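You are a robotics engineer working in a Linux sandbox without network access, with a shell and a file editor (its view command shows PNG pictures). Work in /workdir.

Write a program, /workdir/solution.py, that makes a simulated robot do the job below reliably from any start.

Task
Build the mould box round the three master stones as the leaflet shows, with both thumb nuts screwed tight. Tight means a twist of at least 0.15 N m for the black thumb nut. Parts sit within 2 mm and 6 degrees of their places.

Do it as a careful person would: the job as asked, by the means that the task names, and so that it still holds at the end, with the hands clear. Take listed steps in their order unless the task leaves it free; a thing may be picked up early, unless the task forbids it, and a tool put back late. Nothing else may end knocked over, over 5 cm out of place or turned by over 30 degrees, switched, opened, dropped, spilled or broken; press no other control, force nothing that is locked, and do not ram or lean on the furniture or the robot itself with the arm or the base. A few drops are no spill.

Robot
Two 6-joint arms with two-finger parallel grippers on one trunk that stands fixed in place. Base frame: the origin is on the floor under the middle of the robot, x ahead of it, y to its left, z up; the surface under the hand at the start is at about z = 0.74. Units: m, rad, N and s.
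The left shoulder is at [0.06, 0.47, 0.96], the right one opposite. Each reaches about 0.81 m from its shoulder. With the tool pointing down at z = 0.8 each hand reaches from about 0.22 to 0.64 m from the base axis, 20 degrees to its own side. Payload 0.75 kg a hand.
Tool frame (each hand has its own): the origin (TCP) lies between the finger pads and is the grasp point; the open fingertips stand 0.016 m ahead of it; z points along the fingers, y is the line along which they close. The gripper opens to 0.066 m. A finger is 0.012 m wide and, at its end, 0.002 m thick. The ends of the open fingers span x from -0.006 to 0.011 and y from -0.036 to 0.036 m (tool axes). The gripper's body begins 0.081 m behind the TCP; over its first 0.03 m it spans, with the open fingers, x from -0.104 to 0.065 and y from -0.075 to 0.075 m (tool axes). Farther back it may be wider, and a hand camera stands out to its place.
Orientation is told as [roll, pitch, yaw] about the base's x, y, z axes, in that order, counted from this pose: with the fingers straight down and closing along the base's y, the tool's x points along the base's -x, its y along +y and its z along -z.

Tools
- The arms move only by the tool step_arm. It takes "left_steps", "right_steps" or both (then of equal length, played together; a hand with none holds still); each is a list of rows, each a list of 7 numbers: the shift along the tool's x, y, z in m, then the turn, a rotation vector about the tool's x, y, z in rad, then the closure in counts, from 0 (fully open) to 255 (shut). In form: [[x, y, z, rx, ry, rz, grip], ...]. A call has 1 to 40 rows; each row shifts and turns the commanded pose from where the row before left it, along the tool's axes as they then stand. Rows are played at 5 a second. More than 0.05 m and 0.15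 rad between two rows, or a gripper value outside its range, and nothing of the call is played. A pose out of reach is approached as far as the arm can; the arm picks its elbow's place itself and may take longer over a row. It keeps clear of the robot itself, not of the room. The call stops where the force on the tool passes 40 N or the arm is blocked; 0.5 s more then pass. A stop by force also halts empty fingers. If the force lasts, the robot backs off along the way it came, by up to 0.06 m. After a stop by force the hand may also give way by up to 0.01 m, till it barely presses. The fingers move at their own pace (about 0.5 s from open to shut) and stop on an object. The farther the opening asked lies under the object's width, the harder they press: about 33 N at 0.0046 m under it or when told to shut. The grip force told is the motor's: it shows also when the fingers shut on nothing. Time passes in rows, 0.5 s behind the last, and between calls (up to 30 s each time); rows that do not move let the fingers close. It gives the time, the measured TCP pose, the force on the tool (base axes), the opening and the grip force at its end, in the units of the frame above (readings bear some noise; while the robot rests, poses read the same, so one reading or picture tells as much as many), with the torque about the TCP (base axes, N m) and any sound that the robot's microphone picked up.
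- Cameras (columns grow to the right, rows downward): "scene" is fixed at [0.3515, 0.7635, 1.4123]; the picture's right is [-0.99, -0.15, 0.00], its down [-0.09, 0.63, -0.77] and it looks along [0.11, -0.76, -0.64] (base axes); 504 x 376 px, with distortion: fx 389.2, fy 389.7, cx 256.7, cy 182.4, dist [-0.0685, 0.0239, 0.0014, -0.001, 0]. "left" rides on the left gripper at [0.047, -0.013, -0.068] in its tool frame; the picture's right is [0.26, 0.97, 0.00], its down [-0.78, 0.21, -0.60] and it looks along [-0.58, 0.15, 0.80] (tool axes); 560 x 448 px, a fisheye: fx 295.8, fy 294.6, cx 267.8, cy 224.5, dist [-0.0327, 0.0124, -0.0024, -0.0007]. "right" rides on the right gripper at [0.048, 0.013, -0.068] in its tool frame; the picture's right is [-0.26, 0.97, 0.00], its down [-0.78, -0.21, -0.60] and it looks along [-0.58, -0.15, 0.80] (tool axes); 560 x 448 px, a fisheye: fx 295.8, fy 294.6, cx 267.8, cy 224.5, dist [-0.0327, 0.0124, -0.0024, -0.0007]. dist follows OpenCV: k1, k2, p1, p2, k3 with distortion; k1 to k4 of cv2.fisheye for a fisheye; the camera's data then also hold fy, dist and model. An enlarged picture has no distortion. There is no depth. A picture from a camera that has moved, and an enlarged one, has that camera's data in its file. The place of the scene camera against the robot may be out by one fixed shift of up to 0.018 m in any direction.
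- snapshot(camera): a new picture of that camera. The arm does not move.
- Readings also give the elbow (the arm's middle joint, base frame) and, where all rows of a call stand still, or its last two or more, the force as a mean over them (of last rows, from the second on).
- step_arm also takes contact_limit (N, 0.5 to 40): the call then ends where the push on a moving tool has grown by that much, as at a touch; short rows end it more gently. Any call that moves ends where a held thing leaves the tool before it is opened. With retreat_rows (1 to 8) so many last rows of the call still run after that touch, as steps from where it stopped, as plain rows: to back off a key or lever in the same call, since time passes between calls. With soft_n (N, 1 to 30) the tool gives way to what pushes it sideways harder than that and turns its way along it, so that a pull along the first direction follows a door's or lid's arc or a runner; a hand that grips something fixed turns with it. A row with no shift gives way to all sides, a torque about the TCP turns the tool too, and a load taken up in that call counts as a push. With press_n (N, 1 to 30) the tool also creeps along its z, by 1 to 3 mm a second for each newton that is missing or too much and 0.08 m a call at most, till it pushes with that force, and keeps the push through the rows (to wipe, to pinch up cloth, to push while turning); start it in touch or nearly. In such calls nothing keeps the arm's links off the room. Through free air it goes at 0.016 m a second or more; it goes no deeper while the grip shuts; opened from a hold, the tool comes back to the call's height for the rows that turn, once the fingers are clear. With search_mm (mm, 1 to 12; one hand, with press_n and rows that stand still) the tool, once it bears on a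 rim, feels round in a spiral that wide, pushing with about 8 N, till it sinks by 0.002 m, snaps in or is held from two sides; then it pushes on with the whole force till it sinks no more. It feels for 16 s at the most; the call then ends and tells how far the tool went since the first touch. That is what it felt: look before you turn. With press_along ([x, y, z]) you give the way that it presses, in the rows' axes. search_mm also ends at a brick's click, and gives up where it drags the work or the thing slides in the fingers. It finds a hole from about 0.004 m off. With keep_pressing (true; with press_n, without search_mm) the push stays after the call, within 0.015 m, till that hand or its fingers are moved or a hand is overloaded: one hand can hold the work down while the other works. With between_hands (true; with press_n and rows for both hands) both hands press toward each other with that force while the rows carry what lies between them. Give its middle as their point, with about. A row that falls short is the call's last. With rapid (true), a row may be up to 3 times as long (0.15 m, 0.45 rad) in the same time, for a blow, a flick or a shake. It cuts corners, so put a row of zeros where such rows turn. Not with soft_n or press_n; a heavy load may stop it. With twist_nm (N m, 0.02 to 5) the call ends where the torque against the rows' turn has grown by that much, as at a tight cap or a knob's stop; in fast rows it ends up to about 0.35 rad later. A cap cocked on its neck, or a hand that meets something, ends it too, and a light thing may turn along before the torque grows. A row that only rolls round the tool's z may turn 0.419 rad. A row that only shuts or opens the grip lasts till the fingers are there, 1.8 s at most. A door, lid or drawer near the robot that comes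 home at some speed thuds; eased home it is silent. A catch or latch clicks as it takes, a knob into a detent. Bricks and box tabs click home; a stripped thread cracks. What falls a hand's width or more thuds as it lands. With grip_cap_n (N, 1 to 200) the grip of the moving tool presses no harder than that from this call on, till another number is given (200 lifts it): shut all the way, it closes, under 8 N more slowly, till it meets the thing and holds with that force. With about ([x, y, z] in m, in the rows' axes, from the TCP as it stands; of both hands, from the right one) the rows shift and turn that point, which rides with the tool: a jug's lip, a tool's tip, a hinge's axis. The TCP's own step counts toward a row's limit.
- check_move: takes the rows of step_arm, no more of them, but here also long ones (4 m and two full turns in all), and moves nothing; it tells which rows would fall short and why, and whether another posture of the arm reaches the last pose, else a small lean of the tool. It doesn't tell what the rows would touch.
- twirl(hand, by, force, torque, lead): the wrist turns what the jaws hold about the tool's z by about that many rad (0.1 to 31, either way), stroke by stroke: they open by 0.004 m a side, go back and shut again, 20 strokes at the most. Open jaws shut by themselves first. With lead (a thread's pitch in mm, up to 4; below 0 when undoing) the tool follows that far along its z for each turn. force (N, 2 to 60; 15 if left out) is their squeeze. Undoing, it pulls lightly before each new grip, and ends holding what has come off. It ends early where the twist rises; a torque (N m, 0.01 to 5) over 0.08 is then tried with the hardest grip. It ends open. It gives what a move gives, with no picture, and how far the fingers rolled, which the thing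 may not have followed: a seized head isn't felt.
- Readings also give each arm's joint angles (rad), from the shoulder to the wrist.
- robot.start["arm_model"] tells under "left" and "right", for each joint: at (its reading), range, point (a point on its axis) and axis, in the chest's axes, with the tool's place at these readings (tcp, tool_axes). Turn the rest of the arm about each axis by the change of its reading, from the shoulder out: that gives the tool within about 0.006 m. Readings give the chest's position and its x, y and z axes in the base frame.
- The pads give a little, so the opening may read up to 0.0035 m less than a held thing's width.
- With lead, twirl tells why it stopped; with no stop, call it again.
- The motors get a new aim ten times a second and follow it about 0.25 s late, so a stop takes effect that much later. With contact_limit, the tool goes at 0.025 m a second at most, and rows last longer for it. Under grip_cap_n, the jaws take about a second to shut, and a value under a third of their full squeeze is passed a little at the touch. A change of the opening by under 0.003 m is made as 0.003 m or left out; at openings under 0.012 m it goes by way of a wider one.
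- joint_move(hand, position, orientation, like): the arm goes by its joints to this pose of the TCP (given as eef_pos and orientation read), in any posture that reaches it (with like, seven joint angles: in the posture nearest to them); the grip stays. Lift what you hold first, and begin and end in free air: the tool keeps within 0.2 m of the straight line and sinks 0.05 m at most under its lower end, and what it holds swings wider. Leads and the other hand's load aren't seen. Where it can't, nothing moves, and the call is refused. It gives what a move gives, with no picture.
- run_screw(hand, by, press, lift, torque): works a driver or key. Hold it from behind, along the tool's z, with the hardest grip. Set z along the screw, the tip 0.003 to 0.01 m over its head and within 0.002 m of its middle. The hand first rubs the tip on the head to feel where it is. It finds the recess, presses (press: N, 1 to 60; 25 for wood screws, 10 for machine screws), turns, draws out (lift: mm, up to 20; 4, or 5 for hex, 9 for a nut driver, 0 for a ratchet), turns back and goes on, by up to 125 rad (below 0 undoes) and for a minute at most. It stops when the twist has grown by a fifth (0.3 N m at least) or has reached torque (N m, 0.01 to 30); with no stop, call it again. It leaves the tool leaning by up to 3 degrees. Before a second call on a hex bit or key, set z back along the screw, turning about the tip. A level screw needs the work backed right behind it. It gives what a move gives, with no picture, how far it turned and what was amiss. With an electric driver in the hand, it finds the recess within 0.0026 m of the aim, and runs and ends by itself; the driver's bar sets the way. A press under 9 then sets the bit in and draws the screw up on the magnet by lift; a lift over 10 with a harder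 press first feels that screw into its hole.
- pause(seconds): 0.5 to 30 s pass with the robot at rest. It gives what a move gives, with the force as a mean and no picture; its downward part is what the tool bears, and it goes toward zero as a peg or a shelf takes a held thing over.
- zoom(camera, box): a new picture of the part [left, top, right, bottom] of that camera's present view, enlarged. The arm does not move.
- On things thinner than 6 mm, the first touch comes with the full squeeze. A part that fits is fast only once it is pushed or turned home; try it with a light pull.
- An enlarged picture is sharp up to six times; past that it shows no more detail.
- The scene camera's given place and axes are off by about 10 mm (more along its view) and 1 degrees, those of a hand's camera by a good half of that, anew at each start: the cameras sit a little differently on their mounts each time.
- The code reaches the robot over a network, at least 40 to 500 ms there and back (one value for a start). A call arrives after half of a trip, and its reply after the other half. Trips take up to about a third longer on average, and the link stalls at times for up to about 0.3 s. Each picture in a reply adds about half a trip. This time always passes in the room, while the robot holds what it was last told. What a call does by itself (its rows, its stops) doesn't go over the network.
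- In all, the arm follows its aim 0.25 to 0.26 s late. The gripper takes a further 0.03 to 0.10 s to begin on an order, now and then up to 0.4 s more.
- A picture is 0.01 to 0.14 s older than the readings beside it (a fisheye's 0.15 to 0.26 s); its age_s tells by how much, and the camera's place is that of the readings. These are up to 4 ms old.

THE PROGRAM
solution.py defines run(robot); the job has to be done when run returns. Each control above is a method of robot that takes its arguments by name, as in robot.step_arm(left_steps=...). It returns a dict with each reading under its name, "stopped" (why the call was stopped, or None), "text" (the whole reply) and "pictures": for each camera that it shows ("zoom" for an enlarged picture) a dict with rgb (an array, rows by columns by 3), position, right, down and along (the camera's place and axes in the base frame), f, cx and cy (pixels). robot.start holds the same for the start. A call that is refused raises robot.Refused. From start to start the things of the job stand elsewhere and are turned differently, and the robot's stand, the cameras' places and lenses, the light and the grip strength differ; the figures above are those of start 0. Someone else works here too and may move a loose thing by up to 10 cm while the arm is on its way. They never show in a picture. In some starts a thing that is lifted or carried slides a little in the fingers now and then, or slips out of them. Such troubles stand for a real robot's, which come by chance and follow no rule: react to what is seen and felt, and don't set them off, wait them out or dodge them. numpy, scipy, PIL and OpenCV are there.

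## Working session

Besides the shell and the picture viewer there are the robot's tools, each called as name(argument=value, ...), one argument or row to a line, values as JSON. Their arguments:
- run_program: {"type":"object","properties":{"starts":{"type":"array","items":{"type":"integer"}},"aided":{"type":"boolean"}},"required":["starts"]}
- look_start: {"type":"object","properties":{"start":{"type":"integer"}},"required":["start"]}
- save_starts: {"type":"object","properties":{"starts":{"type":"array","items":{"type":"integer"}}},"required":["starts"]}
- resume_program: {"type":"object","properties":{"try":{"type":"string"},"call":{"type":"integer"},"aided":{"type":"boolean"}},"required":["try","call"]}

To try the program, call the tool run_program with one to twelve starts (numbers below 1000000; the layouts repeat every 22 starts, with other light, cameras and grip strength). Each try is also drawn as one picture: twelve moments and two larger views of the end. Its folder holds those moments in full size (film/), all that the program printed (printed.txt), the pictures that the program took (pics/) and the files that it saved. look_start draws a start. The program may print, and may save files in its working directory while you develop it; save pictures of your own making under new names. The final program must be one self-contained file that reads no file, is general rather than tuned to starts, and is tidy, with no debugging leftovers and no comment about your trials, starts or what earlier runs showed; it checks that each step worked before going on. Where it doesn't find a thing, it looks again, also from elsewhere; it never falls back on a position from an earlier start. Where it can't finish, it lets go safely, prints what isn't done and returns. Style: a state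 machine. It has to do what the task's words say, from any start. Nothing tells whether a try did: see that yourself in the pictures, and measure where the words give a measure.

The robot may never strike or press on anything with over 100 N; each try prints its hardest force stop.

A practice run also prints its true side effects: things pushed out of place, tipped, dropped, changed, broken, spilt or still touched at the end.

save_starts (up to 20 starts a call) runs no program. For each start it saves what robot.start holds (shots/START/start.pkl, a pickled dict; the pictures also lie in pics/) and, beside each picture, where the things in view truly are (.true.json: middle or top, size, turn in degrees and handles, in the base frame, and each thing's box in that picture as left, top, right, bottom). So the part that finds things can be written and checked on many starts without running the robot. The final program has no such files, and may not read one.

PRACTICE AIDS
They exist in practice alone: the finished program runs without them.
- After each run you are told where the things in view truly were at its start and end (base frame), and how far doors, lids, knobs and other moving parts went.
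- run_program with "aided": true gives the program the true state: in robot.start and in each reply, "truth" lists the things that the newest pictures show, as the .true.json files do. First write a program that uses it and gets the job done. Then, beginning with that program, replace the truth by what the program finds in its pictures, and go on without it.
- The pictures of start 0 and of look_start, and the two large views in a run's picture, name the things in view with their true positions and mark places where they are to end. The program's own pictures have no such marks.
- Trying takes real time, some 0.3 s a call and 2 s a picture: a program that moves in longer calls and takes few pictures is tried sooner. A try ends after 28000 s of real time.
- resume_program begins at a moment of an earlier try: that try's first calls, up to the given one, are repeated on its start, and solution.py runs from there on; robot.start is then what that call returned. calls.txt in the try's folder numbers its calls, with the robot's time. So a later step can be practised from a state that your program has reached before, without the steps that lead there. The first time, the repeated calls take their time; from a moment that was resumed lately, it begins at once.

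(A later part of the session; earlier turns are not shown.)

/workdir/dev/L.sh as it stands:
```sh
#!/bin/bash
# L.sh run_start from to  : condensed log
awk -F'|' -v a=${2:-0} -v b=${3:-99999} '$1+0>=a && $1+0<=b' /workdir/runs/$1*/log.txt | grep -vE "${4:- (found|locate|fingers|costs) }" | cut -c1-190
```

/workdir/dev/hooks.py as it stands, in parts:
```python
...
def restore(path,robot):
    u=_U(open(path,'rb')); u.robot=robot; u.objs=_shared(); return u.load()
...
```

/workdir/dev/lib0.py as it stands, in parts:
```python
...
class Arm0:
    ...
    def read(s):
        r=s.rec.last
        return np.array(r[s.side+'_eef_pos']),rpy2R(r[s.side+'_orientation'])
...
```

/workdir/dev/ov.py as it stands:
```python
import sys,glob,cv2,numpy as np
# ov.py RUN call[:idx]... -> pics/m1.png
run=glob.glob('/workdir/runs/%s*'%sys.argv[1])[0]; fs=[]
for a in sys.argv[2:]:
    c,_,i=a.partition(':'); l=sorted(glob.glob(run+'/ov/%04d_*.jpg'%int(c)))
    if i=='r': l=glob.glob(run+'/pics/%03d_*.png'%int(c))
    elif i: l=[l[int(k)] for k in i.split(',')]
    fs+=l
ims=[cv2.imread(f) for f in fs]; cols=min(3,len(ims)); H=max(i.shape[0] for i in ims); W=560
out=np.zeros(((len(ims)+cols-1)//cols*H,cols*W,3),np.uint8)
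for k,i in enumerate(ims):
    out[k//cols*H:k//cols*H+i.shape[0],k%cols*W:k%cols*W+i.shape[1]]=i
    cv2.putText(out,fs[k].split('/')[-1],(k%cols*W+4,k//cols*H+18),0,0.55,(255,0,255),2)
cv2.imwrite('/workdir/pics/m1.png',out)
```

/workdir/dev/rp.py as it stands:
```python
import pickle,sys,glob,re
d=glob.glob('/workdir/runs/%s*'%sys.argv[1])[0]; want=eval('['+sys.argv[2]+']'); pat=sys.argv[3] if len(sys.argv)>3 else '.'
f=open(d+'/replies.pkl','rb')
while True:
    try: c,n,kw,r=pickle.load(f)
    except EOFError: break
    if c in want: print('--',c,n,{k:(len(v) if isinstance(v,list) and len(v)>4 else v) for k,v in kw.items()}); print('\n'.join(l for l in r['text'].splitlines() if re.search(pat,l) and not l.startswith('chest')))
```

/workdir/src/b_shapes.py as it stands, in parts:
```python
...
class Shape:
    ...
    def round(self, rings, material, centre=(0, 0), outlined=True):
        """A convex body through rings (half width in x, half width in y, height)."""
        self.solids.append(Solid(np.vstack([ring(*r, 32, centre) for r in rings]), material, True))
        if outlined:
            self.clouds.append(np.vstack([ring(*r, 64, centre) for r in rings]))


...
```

```bash
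cd /workdir; for s in 9 1; do echo "--- $s"; dev/L.sh 019_start$s 24 120 " (found|fingers|costs|settle|gauge|grasp|width|==) " | sed 's/base \[[^]]*\]//' | cut -c1-150| head -64; done
```

```text
--- 9
24|56 locate fit(n468 s0.66 [1.1 1.8 -0.5 -0.0 0.1 -0.0]) [515.1 -43.5 -4.4]
26|61 locate fit(n374 s0.56 [-0.3 1.1 -0.1 0.0 0.1 0.1]) [515.9 -42.8 -3.1]
26|61 leg left long wall <496.3 207.7 774.0 tilt0/0 yaw-0> to near long wall <-23.4 0.0 24.1 tilt150/0 yaw180>
29|71 locate fit(n229 s0.67 [0.9 -0.7 0.2 0.0 -0.1 0.1]) [515.8 -42.9 -3.1]
29|71 sight long wall [-0.2 0.4 -0.5 -0.1 -0.0 -0.2] 0.73
29|71    TRUE [-20.0 250.0 10.0] est-true [-0.5 0.9 -0.5] foot/top [-15.0 35.0] tilt 0  -90.00 est [515.8 -42.9] -0.18
34|78 locate fit(n244 s0.68 [0.2 -0.4 -0.0 0.0 -0.0 -0.0]) [515.8 -42.9 -3.1]
34|78    TRUE [-21.0 250.0 59.0] est-true [0.2 0.8 0.6] foot/top [34.0 84.0] tilt 1  -90.00 est [515.8 -42.9] -0.18
37|86 locate fit(n378 s0.66 [-1.1 1.2 0.7 0.1 -0.2 -0.1]) [515.3 -42.0 -4.2]
37|86    TRUE [-58.0 1.0 43.0] est-true [0.3 -1.4 -1.1] foot/top [17.0 68.0] tilt 0  -90.00 est [515.3 -42.0] -0.24
37|86 INSERT 0 [2.2 21.2 22.7] [-1.5 -0.4 21.9 0.3 0.4 0.2]
42|96   dip [4.2 2.9 10.9]
43|99   wag [0.9 0.1 6.1]
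44|103   heel [1.1 0.5 0.8]
45|105   home [0.5 -0.3 0.2]
47|105 locate fit(n355 s0.63 [-1.6 1.4 0.2 0.1 -0.1 0.0]) [514.0 -40.7 -4.2]
47|105    TRUE [-56.0 0.0 21.0] est-true [-0.0 -1.4 -0.5] foot/top [-5.0 47.0] tilt 1  -90.00 est [514.0 -40.7] -0.24
47|105 INSERT 1 [1.3 -0.1 1.1] [0.2 -1.4 0.5 0.2 -0.2 0.0]
51|110 locate fit(n405 s0.68 [-0.3 -0.2 -0.1 0.0 0.0 -0.0]) [513.9 -40.8 -4.7]
51|110 sight long wall [0.2 -0.2 -0.6 -0.0 0.2 0.0] 0.82
51|110    TRUE [-56.0 0.0 20.0] est-true [-0.0 -0.2 -0.6] foot/top [-5.0 45.0] tilt 0  -90.00 est [513.9 -40.8] -0.27
51|110 VERIFY near long wall [0.3 -0.7 -0.5] 0.22
51|110 leg right long wall <457.8 -40.8 783.4 tilt0/11 yaw90> to far long wall <-25.2 0.0 23.5 tilt142/0 yaw180>
54|124 locate fit(n500 s0.61 [-0.2 -0.2 -0.4 -0.1 -0.1 -0.0]) [513.6 -41.1 -5.0]
54|124 sight long wall [0.0 -0.3 0.3 0.3 -0.1 0.0] 0.76
54|124    TRUE [-56.0 0.0 20.0] est-true [-0.0 -0.5 -0.4] foot/top [-5.0 45.0] tilt 0  -90.00 est [513.6 -41.1] -0.29
59|131 locate fit(n323 s0.64 [-0.2 0.4 0.5 -0.1 -0.1 -0.0]) [513.6 -41.0 -4.9]
59|131    TRUE [-56.0 -1.0 67.0] est-true [-0.7 2.5 0.8] foot/top [42.0 93.0] tilt 1  -90.00 est [513.6 -41.0] -0.28
62|136 locate fit(n314 s0.49 [-1.5 -0.9 -1.1 -0.0 -0.0 -0.1]) [512.2 -41.9 -7.4]
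62|136    TRUE [59.0 -1.0 43.0] est-true [-0.2 2.5 1.4] foot/top [13.0 73.0] tilt 2  -90.00 est [512.2 -41.9] -0.43
62|136 INSERT 0 [3.4 24.1 24.7] [2.6 1.5 24.4 0.1 -0.2 -0.1]
67|146   dip [3.7 3.2 11.0]
68|149   wag [5.0 2.0 10.4]
69|153   heel [2.6 4.2 7.4]
70|157   feel 2 [1.4 4.9 6.1]
72|157 locate fit(n308 s0.52 [-0.6 -0.8 0.0 0.0 0.0 -0.3]) [512.1 -42.3 -10.6]
72|157    TRUE [57.0 -1.0 25.0] est-true [0.7 2.8 0.4] foot/top [0.0 50.0] tilt 1  -90.00 est [512.1 -42.3] -0.61
72|157 INSERT 1 [3.1 4.2 6.7] [1.5 1.8 5.4 0.5 0.0 -0.4]
77|166   dip [3.6 4.1 12.3]
78|169   wag [2.9 0.1 7.0]
79|173   heel [1.9 1.0 3.0]
80|177   feel 2 [0.6 5.1 5.9]
82|177 locate fit(n308 s0.53 [-3.5 -1.9 -0.3 -0.1 0.0 -0.6]) [509.7 -43.6 -19.1]
82|177    TRUE [59.0 0.0 25.0] est-true [0.9 4.1 0.9] foot/top [0.0 50.0] tilt 1  -91.00 est [509.7 -43.6] -1.10
82|177 INSERT 2 [7.4 1.9 9.8] [3.8 4.0 5.9 1.6 -0.0 0.8]
84|182   dip [2.7 4.3 11.0]
85|185   wag [4.6 1.6 10.9]
86|189   heel [1.6 2.9 4.1]
87|193   feel 2 [0.6 3.0 3.7]
89|193 locate fit(n294 s0.55 [-0.7 -0.6 0.1 -0.0 0.0 -0.2]) [509.4 -44.0 -22.0]
89|193    TRUE [57.1 -3.0 22.0] est-true [0.6 3.7 0.9] foot/top [-5.0 50.0] tilt 2  -91.00 est [509.4 -44.0] -1.26
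89|193 INSERT 3 [2.4 2.6 3.2] [1.4 0.6 2.9 0.1 -0.1 0.3]
94|202   dip [3.6 2.4 10.3]
95|205   wag [4.1 1.5 10.2]
96|209   heel [2.1 3.5 4.2]
97|213   feel 2 [2.0 3.2 3.8]
99|213 locate fit(n299 s0.55 [-3.0 -2.8 0.1 -0.0 0.1 -0.5]) [507.5 -45.9 -29.0]
99|213    TRUE [57.0 -0.0 23.0] est-true [0.3 2.7 -0.3] foot/top [-4.0 50.0] tilt 2  -92.00 est [507.5 -45.9] -1.66
99|213 INSERT 4 [2.6 1.7 3.8] [1.2 2.6 2.7 -0.4 2.0 0.1]
101|218   dip [3.6 4.2 11.8]
102|221   wag [4.1 -0.0 7.1]
103|225   heel [2.7 1.8 2.9]
104|229   feel 2 [2.9 1.9 2.2]
105|231   home [2.5 1.0 1.5]
--- 1
24|57 locate fit(n518 s0.64 [-0.8 2.1 -0.5 0.2 0.2 -0.1]) [466.5 11.8 7.0]
26|63 locate fit(n410 s0.55 [-0.5 0.6 0.5 -0.2 0.1 -0.1]) [466.4 11.9 6.8]
28|68 locate fit(n91 s0.73 [0.0 0.3 1.0 0.1 -0.0 0.0]) [466.0 11.6 6.1]
28|68 leg left long wall <444.7 217.1 774.0 tilt0/0 yaw0> to far long wall <-25.2 0.0 23.5 tilt142/0 yaw180>
31|78 locate fit(n358 s0.63 [-0.4 -1.7 0.2 -0.2 0.1 -0.2]) [465.8 11.8 6.5]
31|78 sight long wall [-1.1 0.4 -0.3 -0.2 -0.1 -0.3] 0.67
31|78    TRUE [-20.0 205.0 10.0] est-true [-0.9 0.8 -0.3] foot/top [-15.0 35.0] tilt 0  -90.00 est [465.8 11.8] 0.37
37|86 locate fit(n359 s0.62 [-0.1 -0.5 0.1 -0.1 0.0 -0.1]) [465.7 11.8 6.6]
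37|86    TRUE [-23.0 207.0 58.0] est-true [-0.1 1.3 1.3] foot/top [33.0 83.0] tilt 0  -90.00 est [465.7 11.8] 0.38
41|98 locate fit(n337 s0.54 [-1.4 -0.2 -1.3 -0.1 0.3 -0.1]) [464.7 12.2 6.0]
41|98    TRUE [56.0 -3.0 45.0] est-true [0.6 -0.2 0.5] foot/top [19.0 71.0] tilt 1  -90.00 est [464.7 12.2] 0.34
41|98 INSERT 0 [3.5 25.2 25.9] [0.4 -3.2 25.5 -0.1 -0.0 -0.4]
46|108   dip [2.8 3.1 10.8]
47|111   wag [3.1 0.3 7.5]
48|115   heel [0.8 -0.0 0.7]
49|117   home [0.5 0.2 0.3]
51|117 locate fit(n393 s0.55 [-0.4 0.7 -0.6 -0.1 0.1 -0.2]) [464.0 12.9 3.9]
51|117    TRUE [56.0 -1.0 20.0] est-true [0.6 -0.7 1.3] foot/top [-5.0 46.0] tilt 1  -90.00 est [464.0 12.9] 0.22
51|117 INSERT 1 [2.0 1.3 1.3] [0.4 -1.7 1.3 0.0 -0.3 0.2]
55|123 locate fit(n321 s0.65 [1.1 -0.4 0.0 -0.0 0.1 0.1]) [464.5 12.7 4.6]
55|123 sight long wall [0.2 0.4 -0.1 -0.2 0.4 0.0] 0.77
55|123    TRUE [56.0 -1.0 20.0] est-true [0.4 1.4 -0.1] foot/top [-5.0 45.0] tilt 0  -90.00 est [464.5 12.7] 0.26
55|123 VERIFY far long wall [0.3 -0.7 0.5] 0.49
55|123 leg left long wall <444.4 262.2 774.0 tilt0/0 yaw0> to near long wall <1.3 0.0 24.4 tilt170/0 yaw180>
57|131 locate fit(n264 s0.60 [0.1 -0.5 -0.4 0.1 -0.0 -0.1]) [464.5 12.5 4.0]
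57|131 sight long wall [-1.5 1.1 -0.9 -0.3 0.2 -0.2] 0.69
57|131    TRUE [-20.0 250.0 10.0] est-true [-0.7 0.8 -0.9] foot/top [-15.0 35.0] tilt 0  -90.00 est [464.5 12.5] 0.23
60|138 STOPPED stopped in row 8 (left hand): the held thing left the tool; the commanded pose is now the measured one lbow: [-0.008, -0.485, 1.2581]
60|138 SETBACK the left arm was stopped
```

```bash
cd /workdir; python dev/rp.py 019_start1 58,59,60 'left_(eef|width|finger|force)|stopped' | cut -c1-200; dev/L.sh 019_start1 57 60 " (found|fingers|costs|locate) " ; grep -h -B8 STOPPED runs/017_start7/log.txt | grep -E "leg|grasp|width|STOP" | cut -c1-150; python dev/ov.py 019_start9 54 59 62
```

```text
-- 58 step_arm {'left_steps': 8}
left_eef_pos: [0.4434, 0.2592, 0.7969]
left_force: [5.7, -3.3, -0.4]
left_width: 0.0205
left_finger_force: 0.1
-- 59 step_arm {'left_steps': [[0.0, 0.0, 0.0, 0.0, 0.0, 0.0, 255.0], [0.0, 0.0, 0.0, 0.0, 0.0, 0.0, 255.0]]}
left_eef_pos: [0.4432, 0.2588, 0.7969]
left_force: [2.6, -1.3, -0.5]
left_width: 0.0053
left_finger_force: 22.1
-- 60 step_arm {'left_steps': 8}
left_eef_pos: [0.4413, 0.2585, 0.8477]
left_force: [-0.7, -0.7, -0.5]
left_width: 0.0
left_finger_force: 15.2
stopped in row 8 (left hand): the held thing left the tool; the commanded pose is now the measured one
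57|131 sight long wall [-1.5 1.1 -0.9 -0.3 0.2 -0.2] 0.69
57|131    TRUE [-20.0 250.0 10.0] est-true [-0.7 0.8 -0.9] foot/top [-15.0 35.0] tilt 0 base [463.0 9.0] -90.00 est [464.5 12.5] 0.23
57|131 == grasp real 116
58|134 grasp [-0.4 -0.2 -1.0 0.1 0.0 0.0]
59|135 width 5.30
60|138 STOPPED stopped in row 8 (left hand): the held thing left the tool; the commanded pose is now the measured one lbow: [-0.008, -0.485, 1.2581]
60|138 SETBACK the left arm was stopped
60|138 == recover real 125
342|528 leg left long wall <445.9 262.5 774.0 tilt0/0 yaw0> to near long wall <1.3 0.0 24.4 tilt170/0 yaw180>
344|534 == grasp real 585
345|537 grasp [-0.3 0.2 -0.8 0.1 0.2 0.2]
346|538 width 5.30
347|541 STOPPED stopped in row 6 (left hand): the held thing left the tool; the commanded pose is now the measured one _elbow: [-0.0089, -0.4861, 1.25
```

View /workdir/pics/m1.png

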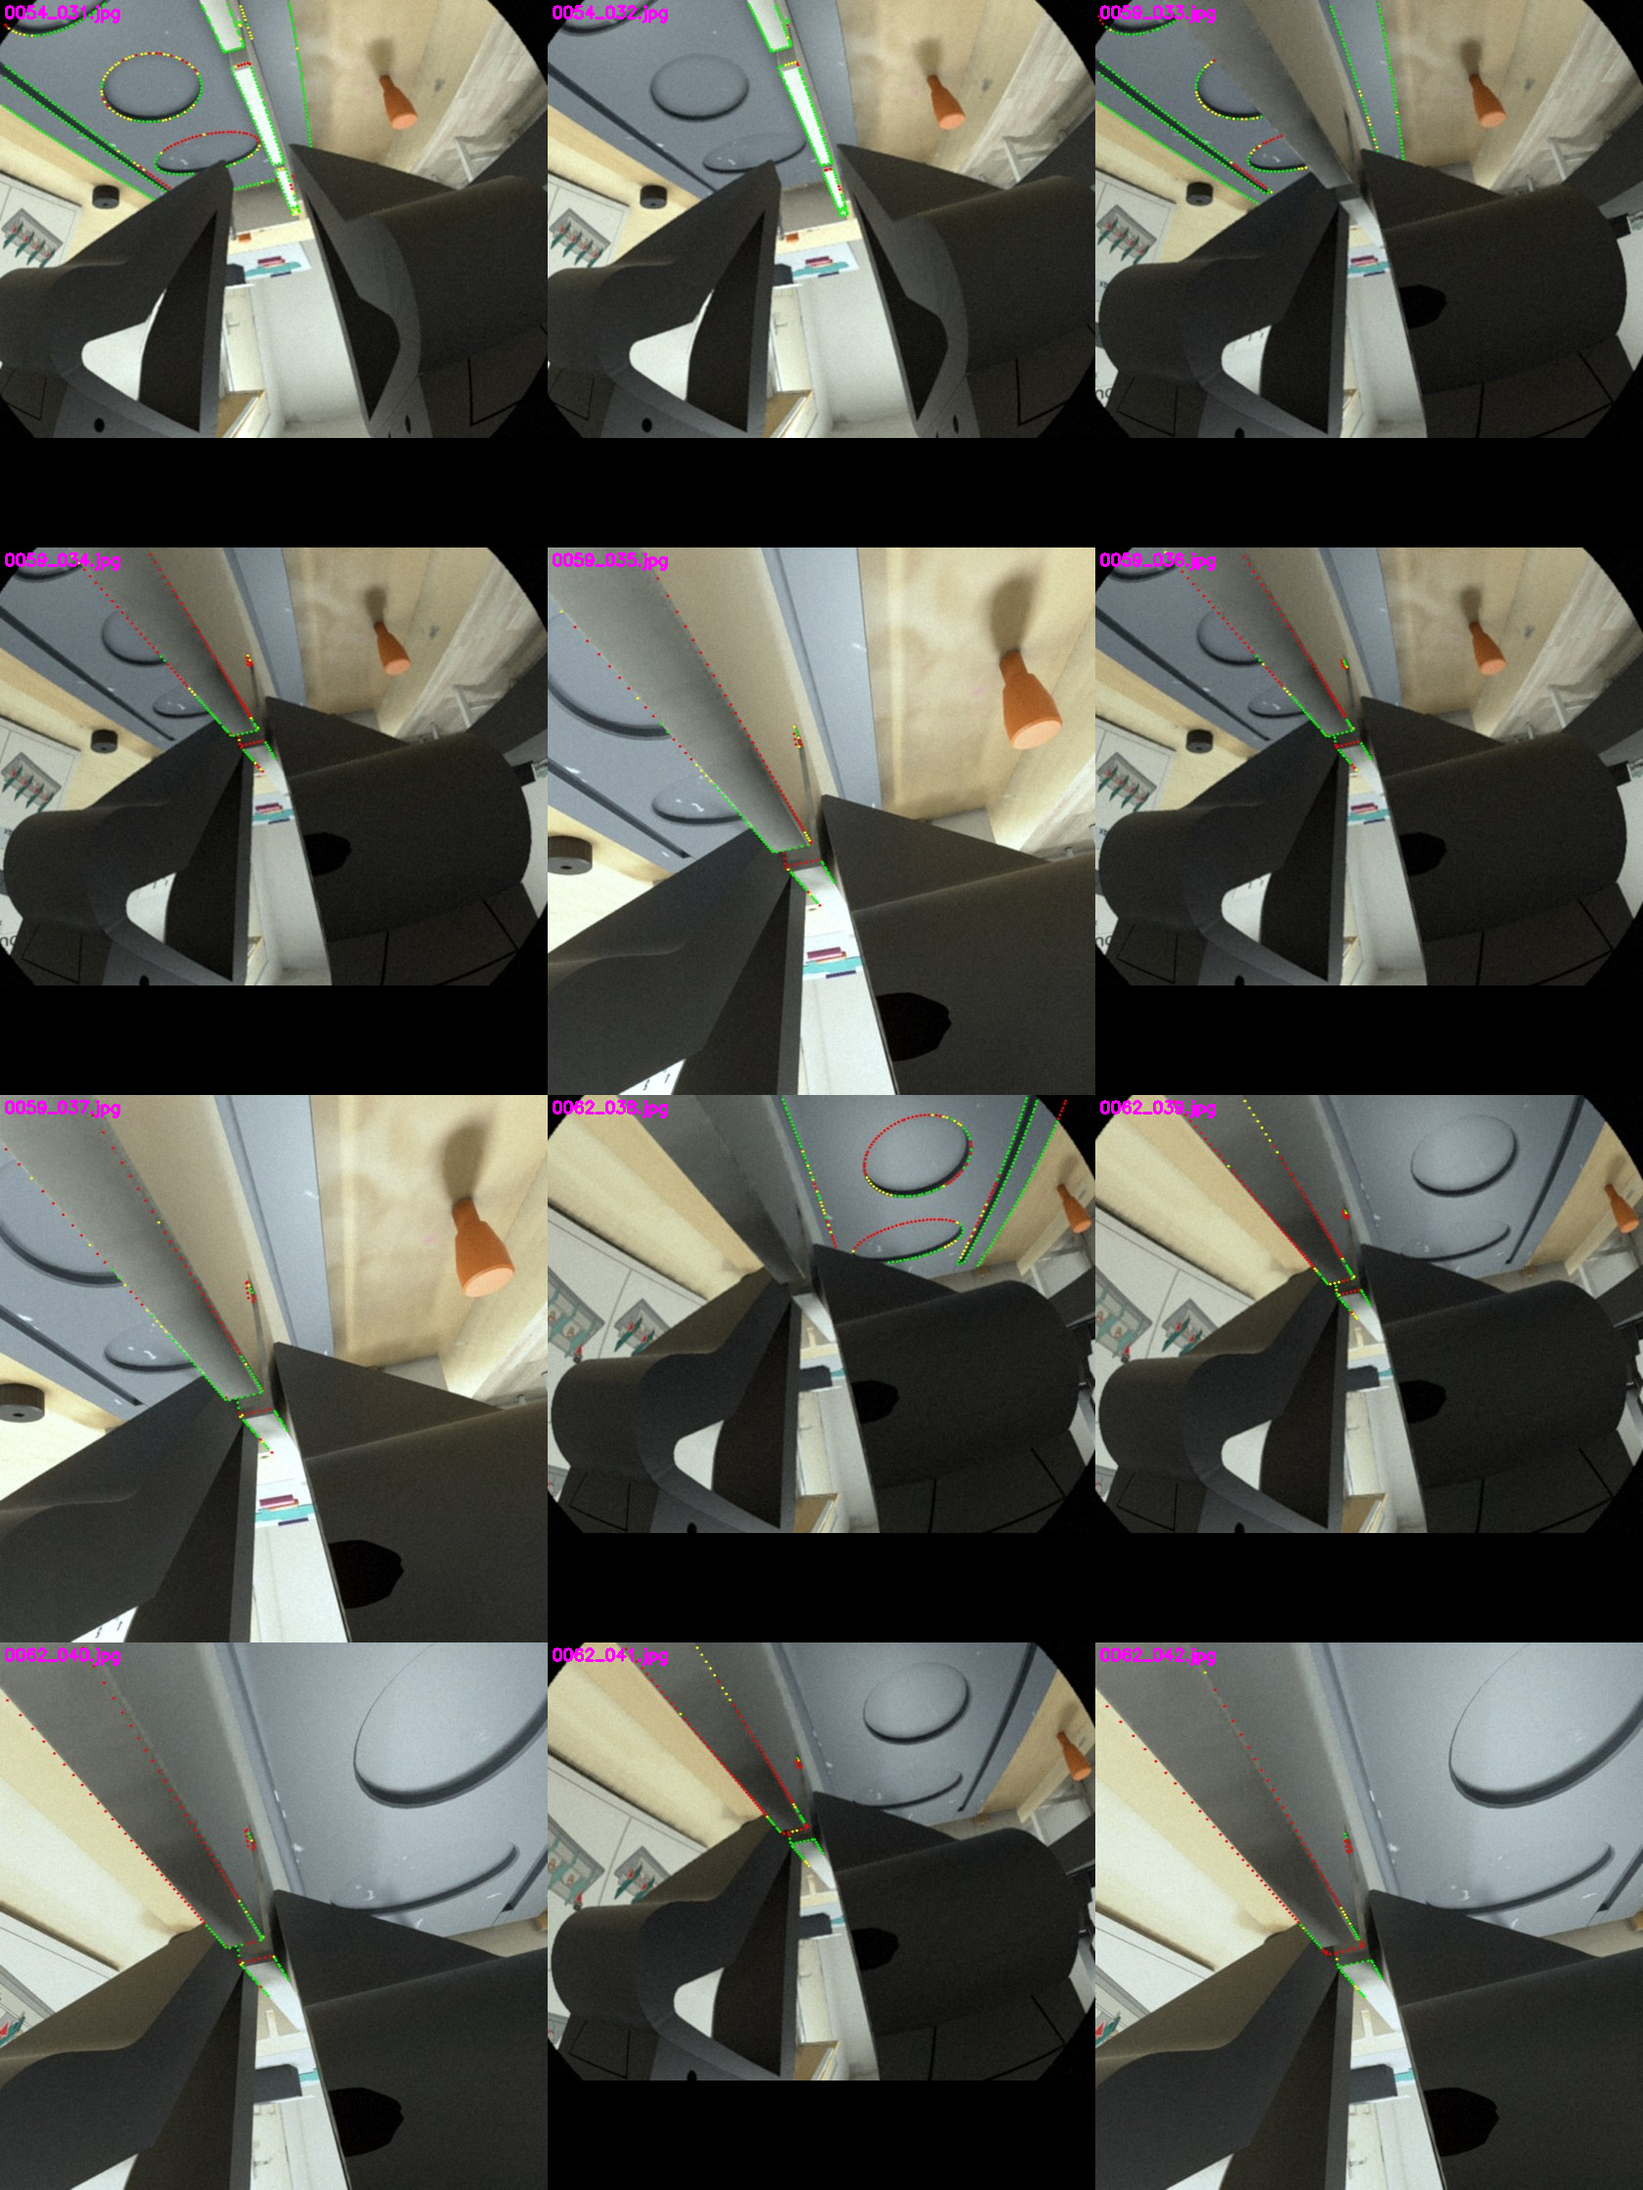

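```bash
cd /workdir; echo "--- 0"; dev/L.sh 019_start0 24 999 " (found|fingers|costs|settle|gauge|grasp|width|==|locate|sight) " | sed 's/base \[.*//; s/foot.top//' | cut -c1-130| head -120
```

```text
--- 0
26|56 leg left long wall <492.8 217.9 774.0 tilt0/0 yaw0> to far long wall <-66.6 0.0 22.7 tilt135/0 yaw180>
29|66    TRUE [-20.0 205.0 10.0] est-true [-0.9 0.7 -0.1]  [-15.0 35.0] tilt 0 
35|73    TRUE [-20.0 207.0 58.0] est-true [-0.9 1.2 1.1]  [33.0 83.0] tilt 0 
39|86    TRUE [57.0 1.0 40.0] est-true [0.2 -0.5 1.7]  [15.0 66.0] tilt 1 
39|86 INSERT 0 [1.8 20.8 22.6] [1.0 0.5 21.7 0.3 0.0 0.3]
44|94   dip [3.4 2.1 9.6]
45|97   wag [0.3 -0.4 5.4]
46|100   heel [1.3 1.5 1.7]
47|102   home [0.7 1.2 1.4]
49|102    TRUE [56.0 0.0 20.0] est-true [0.7 -0.5 2.2]  [-5.0 46.0] tilt 0 
49|102 INSERT 1 [1.1 2.1 2.3] [0.5 -0.5 2.2 -0.0 -0.4 -0.1]
53|107    TRUE [56.0 1.0 20.0] est-true [0.1 -0.8 0.3]  [-5.0 45.0] tilt 0 
53|107 VERIFY far long wall [0.6 -0.3 1.0] 1.49
53|107 leg left long wall <492.6 263.0 774.0 tilt0/0 yaw0> to near long wall <-1.1 0.0 24.4 tilt160/0 yaw180>
55|114    TRUE [-19.0 250.0 10.0] est-true [-0.6 0.6 -0.7]  [-15.0 35.0] tilt 0 
60|120    TRUE [-21.0 251.0 60.0] est-true [0.7 0.8 -0.1]  [35.0 85.0] tilt 1 
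63|126    TRUE [-54.0 2.0 45.0] est-true [-0.3 -1.2 0.3]  [18.0 72.0] tilt 1 
63|126 INSERT 0 [2.5 25.2 25.4] [1.9 0.8 25.3 -0.0 -0.3 0.2]
68|134   dip [4.2 2.5 10.9]
69|137   wag [3.6 0.5 7.5]
70|140   heel [0.8 0.9 1.0]
71|142   home [0.9 -0.7 0.4]
73|142    TRUE [-57.0 -1.0 20.0] est-true [0.4 0.3 0.3]  [-5.0 46.0] tilt 1 
73|142 INSERT 1 [1.3 -1.0 1.6] [-0.4 -0.7 0.3 -0.5 -0.4 -0.3]
77|147    TRUE [-56.0 -1.0 20.0] est-true [0.0 0.7 -0.5]  [-5.0 45.0] tilt 0 
77|147 VERIFY near long wall [0.5 -1.0 0.1] 0.31
77|147 leg right cross wall <555.9 -287.3 771.5 tilt0/0 yaw0> to cross wall 3 <-25.1 0.0 22.4 tilt160/0 yaw180>
80|159    TRUE [41.0 -300.0 7.0] est-true [1.4 -1.6 -0.7]  [-15.0 30.0] tilt 0 
86|166    TRUE [38.0 -301.0 54.0] est-true [-0.4 -1.4 0.2]  [31.0 77.0] tilt 0 
89|171    TRUE [0.0 -40.0 88.0] est-true [-0.0 -0.2 -0.6]  [64.0 111.0] tilt 1 
89|171 INSERT 0 [1.0 64.5 65.3] [0.1 0.9 64.9 0.0 -0.3 -0.0]
95|177    TRUE [-2.0 -42.0 69.0] est-true [0.1 -0.0 -1.4]  [44.0 93.0] tilt 2 
95|177 INSERT 1 [2.3 44.6 45.6] [-1.8 -1.0 45.1 -0.3 0.4 -0.0]
100|185   feel 0 [1.6 43.0 43.8]
101|188   feel 1.20 [1.5 43.3 43.5]
102|192   feel 2.20 [1.0 42.1 42.4]
104|192    TRUE [0.0 -40.0 66.0] est-true [1.3 0.4 -0.9]  [42.0 90.0] tilt 1 
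104|192 INSERT 2 [2.2 42.5 42.6] [1.5 1.5 42.6 -0.3 0.0 -0.1]
109|199   feel 0 [0.7 43.1 43.4]
110|203   feel 1.20 [2.0 39.0 39.7]
112|203    TRUE [-3.0 -42.0 62.0] est-true [1.8 0.3 -0.5]  [38.0 87.0] tilt 1 
112|203 INSERT 3 [1.4 38.7 39.3] [-1.1 -0.6 39.0 0.1 0.2 -0.1]
118|209    TRUE [-1.0 -42.0 47.0] est-true [1.0 0.9 -0.3]  [23.0 71.0] tilt 1 
118|209 INSERT 4 [0.2 23.7 24.6] [0.1 0.0 24.2 0.0 0.4 -0.1]
122|215   feel 0 [0.7 18.3 18.7]
123|218   home [0.9 -0.2 -0.1]
125|218    TRUE [-1.0 -42.0 23.0] est-true [2.4 0.4 -1.7]  [0.0 46.0] tilt 1 
125|218 INSERT 5 [1.7 -1.2 -1.2] [1.6 -0.5 -1.2 -0.2 0.0 -0.1]
129|222    TRUE [0.0 -42.0 22.0] est-true [0.1 0.2 1.1]  [0.0 45.0] tilt 0 
129|222 VERIFY cross wall 3 [1.1 -0.4 1.7] 0.80
129|222 leg left cross wall <512.4 -29.3 787.1 tilt1/-171 yaw0> to cross wall 2 <-17.2 0.0 21.5 tilt142/0 yaw180>
132|237    TRUE [0.0 -42.0 22.0] est-true [0.1 0.3 1.4]  [0.0 45.0] tilt 0 
138|244    TRUE [-1.0 -41.0 72.0] est-true [1.7 0.7 0.4]  [50.0 95.0] tilt 0 
141|248    TRUE [0.0 39.0 86.0] est-true [1.4 0.8 0.2]  [63.0 109.0] tilt 1 
141|248 INSERT 0 [2.0 63.7 63.7] [1.5 -1.2 63.7 -0.1 0.0 0.0]
145|251    TRUE [-1.0 40.0 72.0] est-true [1.7 0.6 -0.5]  [48.0 95.0] tilt 1 
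145|251 INSERT 1 [1.0 48.8 49.1] [0.8 -0.4 49.0 -0.0 0.1 -0.1]
148|256   feel 0 [0.9 39.9 40.5]
150|256    TRUE [-2.0 41.0 64.0] est-true [3.0 0.3 -0.4]  [40.0 87.0] tilt 1 
150|256 INSERT 2 [1.3 40.6 41.5] [1.1 0.3 41.1 0.4 0.3 -0.3]
155|261    TRUE [-2.0 40.0 49.0] est-true [2.9 0.6 -0.4]  [26.0 72.0] tilt 1 
155|261 INSERT 3 [1.0 25.7 26.4] [1.1 -0.4 26.1 0.1 0.3 -0.0]
160|269   feel 0 [0.3 20.3 20.7]
161|272   feel 1.20 [1.1 16.2 16.5]
162|275   home [1.7 -1.4 -0.8]
164|275    TRUE [-1.0 41.0 23.0] est-true [2.2 1.1 -0.9]  [0.0 45.0] tilt 1 
164|275 INSERT 4 [2.0 -0.6 -0.2] [1.3 1.1 -0.4 0.6 -0.2 -0.1]
168|279    TRUE [0.0 41.0 23.0] est-true [-0.2 0.3 -0.6]  [0.0 45.0] tilt 1 
168|279 VERIFY cross wall 2 [0.9 -0.8 0.7] 0.80
168|279 leg right cross wall <555.6 -239.9 771.5 tilt0/0 yaw0> to cross wall 3 <-25.1 0.0 22.4 tilt160/0 yaw180>
171|292    TRUE [42.0 -253.0 7.0] est-true [0.1 -1.7 -1.2]  [-15.0 30.0] tilt 0 
176|297    TRUE [42.0 -253.0 58.0] est-true [-0.2 -1.2 0.7]  [36.0 81.0] tilt 0 
179|302    TRUE [0.0 -41.0 84.0] est-true [0.3 -0.3 -0.6]  [61.0 108.0] tilt 1 
179|302 INSERT 0 [0.7 60.8 61.0] [0.5 -0.2 60.9 0.1 -0.1 -0.2]
182|304    TRUE [0.0 -41.0 70.0] est-true [0.9 -0.8 -0.7]  [46.0 94.0] tilt 1 
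182|304 INSERT 1 [1.4 46.6 46.9] [1.1 -0.7 46.8 0.1 -0.1 -0.1]
187|312   feel 0 [1.5 40.1 40.2]
189|312    TRUE [-1.0 -41.0 63.0] est-true [0.8 -1.0 -0.3]  [40.0 87.0] tilt 1 
189|312 INSERT 2 [0.9 40.0 40.4] [-0.0 -0.9 40.2 -0.0 -0.2 -0.0]
192|314    TRUE [-1.0 -40.0 48.0] est-true [1.0 -1.6 -1.7]  [24.0 72.0] tilt 1 
192|314 INSERT 3 [0.6 23.6 24.0] [0.1 -0.5 23.8 0.0 -0.1 0.1]
194|317   feel 0 [0.4 20.0 20.0]
195|321   feel 1.20 [1.8 16.9 17.1]
196|324   home [1.5 -1.5 -0.7]
198|324    TRUE [0.0 -41.0 23.0] est-true [1.1 -0.4 -1.4]  [0.0 46.0] tilt 1 
198|324 INSERT 4 [1.5 -1.1 -0.7] [1.2 -0.3 -0.9 0.2 -0.2 -0.4]
202|328    TRUE [0.0 -41.0 22.0] est-true [-0.9 -0.5 1.2]  [0.0 45.0] tilt 0 
202|328 VERIFY cross wall 3 [1.2 -0.6 2.1] 1.05
202|328 leg left cross wall <510.7 -27.9 787.2 tilt1/-178 yaw-0> to cross wall 1 <-17.2 0.0 21.5 tilt142/0 yaw180>
205|342    TRUE [0.0 -41.0 22.0] est-true [-0.9 -0.3 1.2]  [0.0 45.0] tilt 0 
210|348    TRUE [-2.0 -37.0 63.0] est-true [3.5 -0.7 0.3]  [39.0 86.0] tilt 1 
213|353    TRUE [-1.0 126.0 84.0] est-true [1.3 0.6 -1.3]  [60.0 107.0] tilt 1 
213|353 INSERT 0 [3.4 59.9 60.4] [0.5 3.4 60.2 0.0 0.2 0.0]
217|356    TRUE [-1.0 122.0 71.0] est-true [1.0 0.8 -0.9]  [48.0 95.0] tilt 1 
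217|356 INSERT 1 [0.4 47.5 47.8] [0.1 -0.4 47.6 -0.1 0.1 0.0]
219|360   feel 0 [1.0 41.2 41.6]
221|360    TRUE [-1.0 123.0 66.0] est-true [1.6 0.9 -1.6]  [42.0 89.0] tilt 1 
221|360 INSERT 2 [1.2 41.6 42.2] [0.8 0.7 41.9 0.4 0.2 0.1]
227|366    TRUE [-1.0 122.0 49.0] est-true [2.4 1.2 -1.4]  [26.0 72.0] tilt 1 
227|366 INSERT 3 [1.5 24.9 25.3] [1.6 0.1 25.1 0.1 0.2 0.1]
232|374   feel 0 [0.8 20.3 20.7]
233|377   feel 1.20 [1.0 20.4 20.5]
234|381   feel 2.20 [1.5 18.1 18.1]
235|383   home [2.3 -1.9 -1.3]
237|383    TRUE [-1.0 123.0 23.0] est-true [3.5 1.2 -0.4]  [0.0 46.0] tilt 1 
237|383 INSERT 4 [3.7 -1.0 1.2] [2.6 1.1 0.1 1.4 -0.8 -0.5]
238|385   home [2.3 -0.8 -0.3]
240|385    TRUE [-2.0 123.0 23.0] est-true [5.1 1.2 -0.4]  [0.0 47.0] tilt 1 
240|385 INSERT 5 [3.7 -0.4 0.5] [3.2 1.0 0.1 0.4 -0.3 -0.3]
241|388   home [2.5 -0.1 -0.0]
243|388    TRUE [0.1 123.0 24.0] est-true [2.6 1.6 -0.9]  [0.0 48.0] tilt 1 
243|388 INSERT 6 [3.3 0.6 0.7] [2.9 1.5 0.6 0.2 -0.0 -0.1]
244|390   home [2.2 0.3 0.3]
246|390    TRUE [0.1 123.0 24.0] est-true [2.7 1.6 -0.4]  [1.0 48.0] tilt 1 
246|390 INSERT 7 [3.4 1.1 1.1] [3.0 1.5 1.1 0.2 0.0 -0.1]
247|392   home [2.2 0.2 0.5]
249|392    TRUE [-0.8 124.0 25.0] est-true [3.9 0.4 -1.5]  [1.0 48.0] tilt 1 
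249|392 INSERT 8 [3.6 0.9 1.2] [3.2 1.4 1.0 0.2 0.1 -0.2]
250|394   home [2.8 0.7 1.4]
252|394    TRUE [-0.9 123.0 25.0] est-true [3.8 1.1 -0.4]  [2.0 49.0] tilt 1 
```

```bash
cd /workdir; echo "--- 4"; dev/L.sh 019_start4 24 999 " (found|fingers|costs|settle|gauge|grasp|width|==|locate|sight) " | sed 's/base \[.*//; s/foot.top//' | cut -c1-130| head -42
```

```text
--- 4
26|65 leg left long wall <446.3 216.1 774.0 tilt0/0 yaw0> to far long wall <-25.2 0.0 23.5 tilt142/0 yaw180>
29|75    TRUE [-20.0 205.0 10.0] est-true [-0.2 0.8 -0.9]  [-15.0 35.0] tilt 0 
34|82    TRUE [-20.0 206.0 60.0] est-true [0.8 1.1 0.4]  [35.0 86.0] tilt 1 
38|95    TRUE [55.0 0.0 47.0] est-true [-0.5 -1.1 0.1]  [22.0 72.0] tilt 0 
38|95 INSERT 0 [2.9 26.6 27.7] [-1.7 -1.1 27.1 -0.2 0.1 -0.4]
43|106   dip [6.0 7.8 16.3]
44|109   wag [3.3 2.6 8.9]
45|113   heel [1.6 2.3 3.3]
46|117   feel 2 [2.1 -0.2 0.2]
47|119   home [0.9 0.8 0.9]
49|119    TRUE [56.0 0.0 21.0] est-true [0.9 -1.5 0.4]  [-4.0 46.0] tilt 0 
49|119 INSERT 1 [2.2 0.6 2.1] [0.7 -1.5 1.4 0.3 -0.3 0.4]
53|125    TRUE [34.0 -1.0 3.0] est-true [19.1 0.2 18.1]  [0.0 6.0] tilt 90 
53|125 VERIFY far long wall [2.4 -4.5 6.9] 5.78
53|125 leg left long wall <520.3 10.5 785.1 tilt6/156 yaw-90> to far long wall <-25.2 0.0 23.5 tilt142/0 yaw180>
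55|128    TRUE [34.0 -1.0 3.0] est-true [14.5 0.0 18.1]  [0.0 6.0] tilt 90 
58|134 SETBACK the long wall is not in the fingers
290|806 leg left long wall <446.2 261.2 774.0 tilt0/0 yaw0> to near long wall <1.3 0.0 24.4 tilt170/0 yaw180>
293|817    TRUE [-21.0 250.0 10.0] est-true [-1.1 0.9 -1.5]  [-15.0 35.0] tilt 0 
298|824    TRUE [-22.0 250.0 59.0] est-true [0.2 1.6 -1.2]  [34.0 84.0] tilt 0 
301|832    TRUE [-52.0 -2.0 40.0] est-true [0.0 -0.1 -0.4]  [11.0 69.0] tilt 2 
301|832 INSERT 0 [5.4 18.2 21.0] [4.2 -2.1 19.6 0.6 -0.0 0.3]
306|842   dip [3.8 11.8 15.7]
307|845   wag [5.4 6.3 11.7]
308|849   heel [4.0 4.8 7.2]
309|853   feel 2 [5.5 3.5 5.9]
311|853    TRUE [-53.0 -3.0 25.0] est-true [-0.1 -0.4 -0.4]  [0.0 50.0] tilt 0 
311|853 INSERT 1 [5.5 3.7 5.5] [3.1 -3.4 4.6 -0.4 0.1 0.5]
316|863   dip [4.4 9.0 12.2]
317|867   wag [6.1 8.4 11.8]
318|871   heel [5.8 4.3 7.4]
319|874   feel 2 [4.4 3.8 5.2]
321|874    TRUE [-54.0 -3.0 25.0] est-true [0.4 0.3 -0.1]  [0.0 50.0] tilt 1 
321|874 INSERT 2 [5.0 3.8 5.9] [2.6 -2.7 4.9 -0.4 -0.2 0.6]
326|884   dip [5.5 11.4 14.5]
327|888   wag [5.3 9.2 12.8]
328|892   heel [2.6 1.6 4.2]
329|896   feel 2 [2.8 4.4 5.8]
331|896    TRUE [-56.0 -1.0 26.0] est-true [0.3 0.8 -0.4]  [1.0 50.0] tilt 1 
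331|896 INSERT 3 [1.8 4.9 6.2] [0.5 -0.2 5.6 -0.3 -1.0 -0.4]
336|905   dip [4.1 13.5 16.4]
337|909   wag [5.9 9.7 13.5]
```

```bash
cd /workdir; python dev/rp.py 019_start4 47,50,51,52 'left_(eef|width|orient|force)' | cut -c1-100 | paste - - - - - | cut -c1-260; dev/L.sh 019_start4 301 306 " (found|fingers|costs|locate) "; cat > dev/q1.py <<'E'
exec(open('/workdir/dev/load.py').read())
import glob
class R: pass
run=sys.argv[1]
for f in sorted(glob.glob('/workdir/runs/%s/ck/*_insert*'%run)):
    job,_=restore(f,None); a=job.leg.arm; print(f[-16:],a.side,'sag',np.round(a.extra_sag*1e3,1),'drag',np.round(a.extra_drag*1e3,1),'q',np.round(a.q,2))
E
cat dev/load.py; python dev/q1.py 019_start4;python dev/q1.py 019_start9;python dev/q1.py 019_start0
```

```text
-- 47 step_arm {'left_steps': 6}	left_eef_pos: [0.5257, 0.0373, 0.8139]	left_orientation: [0.002, -0.712, -1.555]	left_force: [-14.1, 8.8, -1.4]	left_width: 0.0055
-- 50 step_arm {'left_steps': [[-0.0037451203220938423, 0.0013656058492825807, -0.001809766098757492	left_eef_pos: [0.5268, 0.0365, 0.8184]	left_orientation: [0.002, -0.711, -1.557]	left_force: [-5.1, 2.8, -0.2]	left_width: 0.0055
-- 51 step_arm {'left_steps': [[0.0, 0.0, 0.0, 0.0, 0.0, 0.0, 177.72727272727275], [0.0, 0.0, 0.0, 0	left_eef_pos: [0.5281, 0.036, 0.8187]	left_orientation: [0.009, -0.714, -1.56]	left_force: [-3.5, 0.8, -1.2]	left_width: 0.0204
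-- 52 step_arm {'left_steps': 7}	left_eef_pos: [0.5274, 0.0368, 0.8659]	left_orientation: [0.014, -0.712, -1.571]	left_force: [-11.5, 7.3, -1.4]	left_width: 0.0204
301|832 gauge [0.4 -0.0 -0.4 0.0 0.4 -0.0] 0.66 [0.8 -0.1 -0.8 -0.1 1.2 -0.2] 0.69
301|832    TRUE [-52.0 -2.0 40.0] est-true [0.0 -0.1 -0.4] foot/top [11.0 69.0] tilt 2 base [464.0 9.0] -90.00 est [465.1 9.9] -0.14
301|832 INSERT 0 [5.4 18.2 21.0] [4.2 -2.1 19.6 0.6 -0.0 0.3]
302|835 settle [7.1 5.5 8.3]
303|836 settle [5.3 3.8 6.6]
304|838 settle [6.3 2.9 4.9]
305|840 settle [4.0 0.6 4.0]
306|842   dip [3.8 11.8 15.7]
import sys,pickle,glob,time; sys.path.insert(0,'/workdir/dev')
for _f in sorted(glob.glob('/workdir/src/[a-y]_*.py')): exec(compile(open(_f).read(),_f,'exec'))
exec(compile(open('/workdir/dev/hooks.py').read(),'/workdir/dev/hooks.py','exec')); Dev.on=False
np.set_printoptions(linewidth=200,suppress=True,precision=3)
def draw(view,edges=None,support=None,scale=1,im=None):
    if im is None:
        im=np.clip(view.rgb,0,255).astype(np.uint8).copy()
        if scale!=1: im=cv2.resize(im,None,fx=scale,fy=scale,interpolation=cv2.INTER_CUBIC)
    if edges is not None and edges.count:
        for i,p in enumerate(edges.pixels):
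            s=1 if support is None else support[i]
            c=(0,255,0) if s>0.4 else (255,255,0) if s>0.15 else (255,0,0)
            cv2.circle(im,tuple(int(round(16*((v+.5)*scale-.5))) for v in p),12,c,-1,cv2.LINE_AA,4)
    return im
def tile(ims,cols,f='/workdir/pics/m1.png',scale=1,labels=None):
    H=max(i.shape[0] for i in ims);W=max(i.shape[1] for i in ims)
    out=np.zeros(((len(ims)+cols-1)//cols*H,min(cols,len(ims))*W,3),np.uint8)
    for k,i in enumerate(ims):
        out[k//cols*H:k//cols*H+i.shape[0],k%cols*W:k%cols*W+i.shape[1]]=i
        if labels: cv2.putText(out,str(labels[k]),(k%cols*W+4,k//cols*H+18),0,0.55,(255,0,255),2)
    if scale!=1: out=cv2.resize(out,None,fx=scale,fy=scale,interpolation=cv2.INTER_AREA)
    cv2.imwrite(f,out[...,::-1])
/0036_insert.pkl left sag [ 1.7 -5.9 -4.9  0.6  1.3 -0.8] drag [-1.1  2.1  1.4  1.7 -1.7  3.7] q [-0.58  0.9   1.04 -0.76  0.91  1.37]
/0299_insert.pkl left sag [ -3.3  11.8 -12.8  -1.1  11.1  -2.9] drag [ 5.  -0.3 -2.1  5.6 -3.4  9. ] q [-0.87  0.87  0.97 -0.16  1.18  0.74]
/0035_insert.pkl left sag [ 2.2 -1.9 -2.2  0.5  1.3  0.2] drag [-0.6  1.8 -0.4 -0.8 -0.6 -0.8] q [-0.76  0.89  1.02 -0.49  0.93  1.05]
/0060_insert.pkl right sag [ 1.3 -3.7  1.3 -3.8  1.1  1.1] drag [-0.1 -0.6 -0.9 -1.5  1.3 -0.5] q [ 0.5   1.02  0.79  0.66  1.05 -1.26]
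/0037_insert.pkl left sag [-1.7  3.8 -3.8 -7.7  2.2  8.3] drag [ 0.  -0.5 -1.6 -1.4 -0.3 -2. ] q [-0.46  1.01  0.91 -0.85  0.99  1.51]
/0061_insert.pkl left sag [-0.9  0.3 -4.9 -0.7  4.2 -0.2] drag [ 0.1  0.2 -0.5  2.  -2.2  3. ] q [-0.78  0.87  0.99 -0.26  1.03  0.91]
/0087_insert.pkl right sag [-2.  -4.7  0.9 -1.5  2.4  0.7] drag [-0.6 -0.6 -3.2 -0.   0.9 -0. ] q [ 0.92  0.92  0.78 -0.38  1.24  0.91]
/0139_insert.pkl left sag [ 0.8  4.4 -3.   1.9 -0.4 -0.3] drag [-0.4  0.2 -1.9  0.  -1.5  2.3] q [-0.94  0.74  1.22  0.69  0.88 -1.28]
/0177_insert.pkl right sag [-0.2 -2.  -1.1 -0.   5.  -4.5] drag [ 0.2  2.1 -3.  -3.6 -1.4 -1.1] q [ 0.92  0.91  0.81 -0.37  1.21  0.92]
/0211_insert.pkl left sag [-0.2  2.2 -2.1  3.7 -2.5 -6. ] drag [ 0.5  1.  -2.9  0.4  0.9  3.8] q [-0.83  0.52  1.62  0.8   0.68 -1.36]
```

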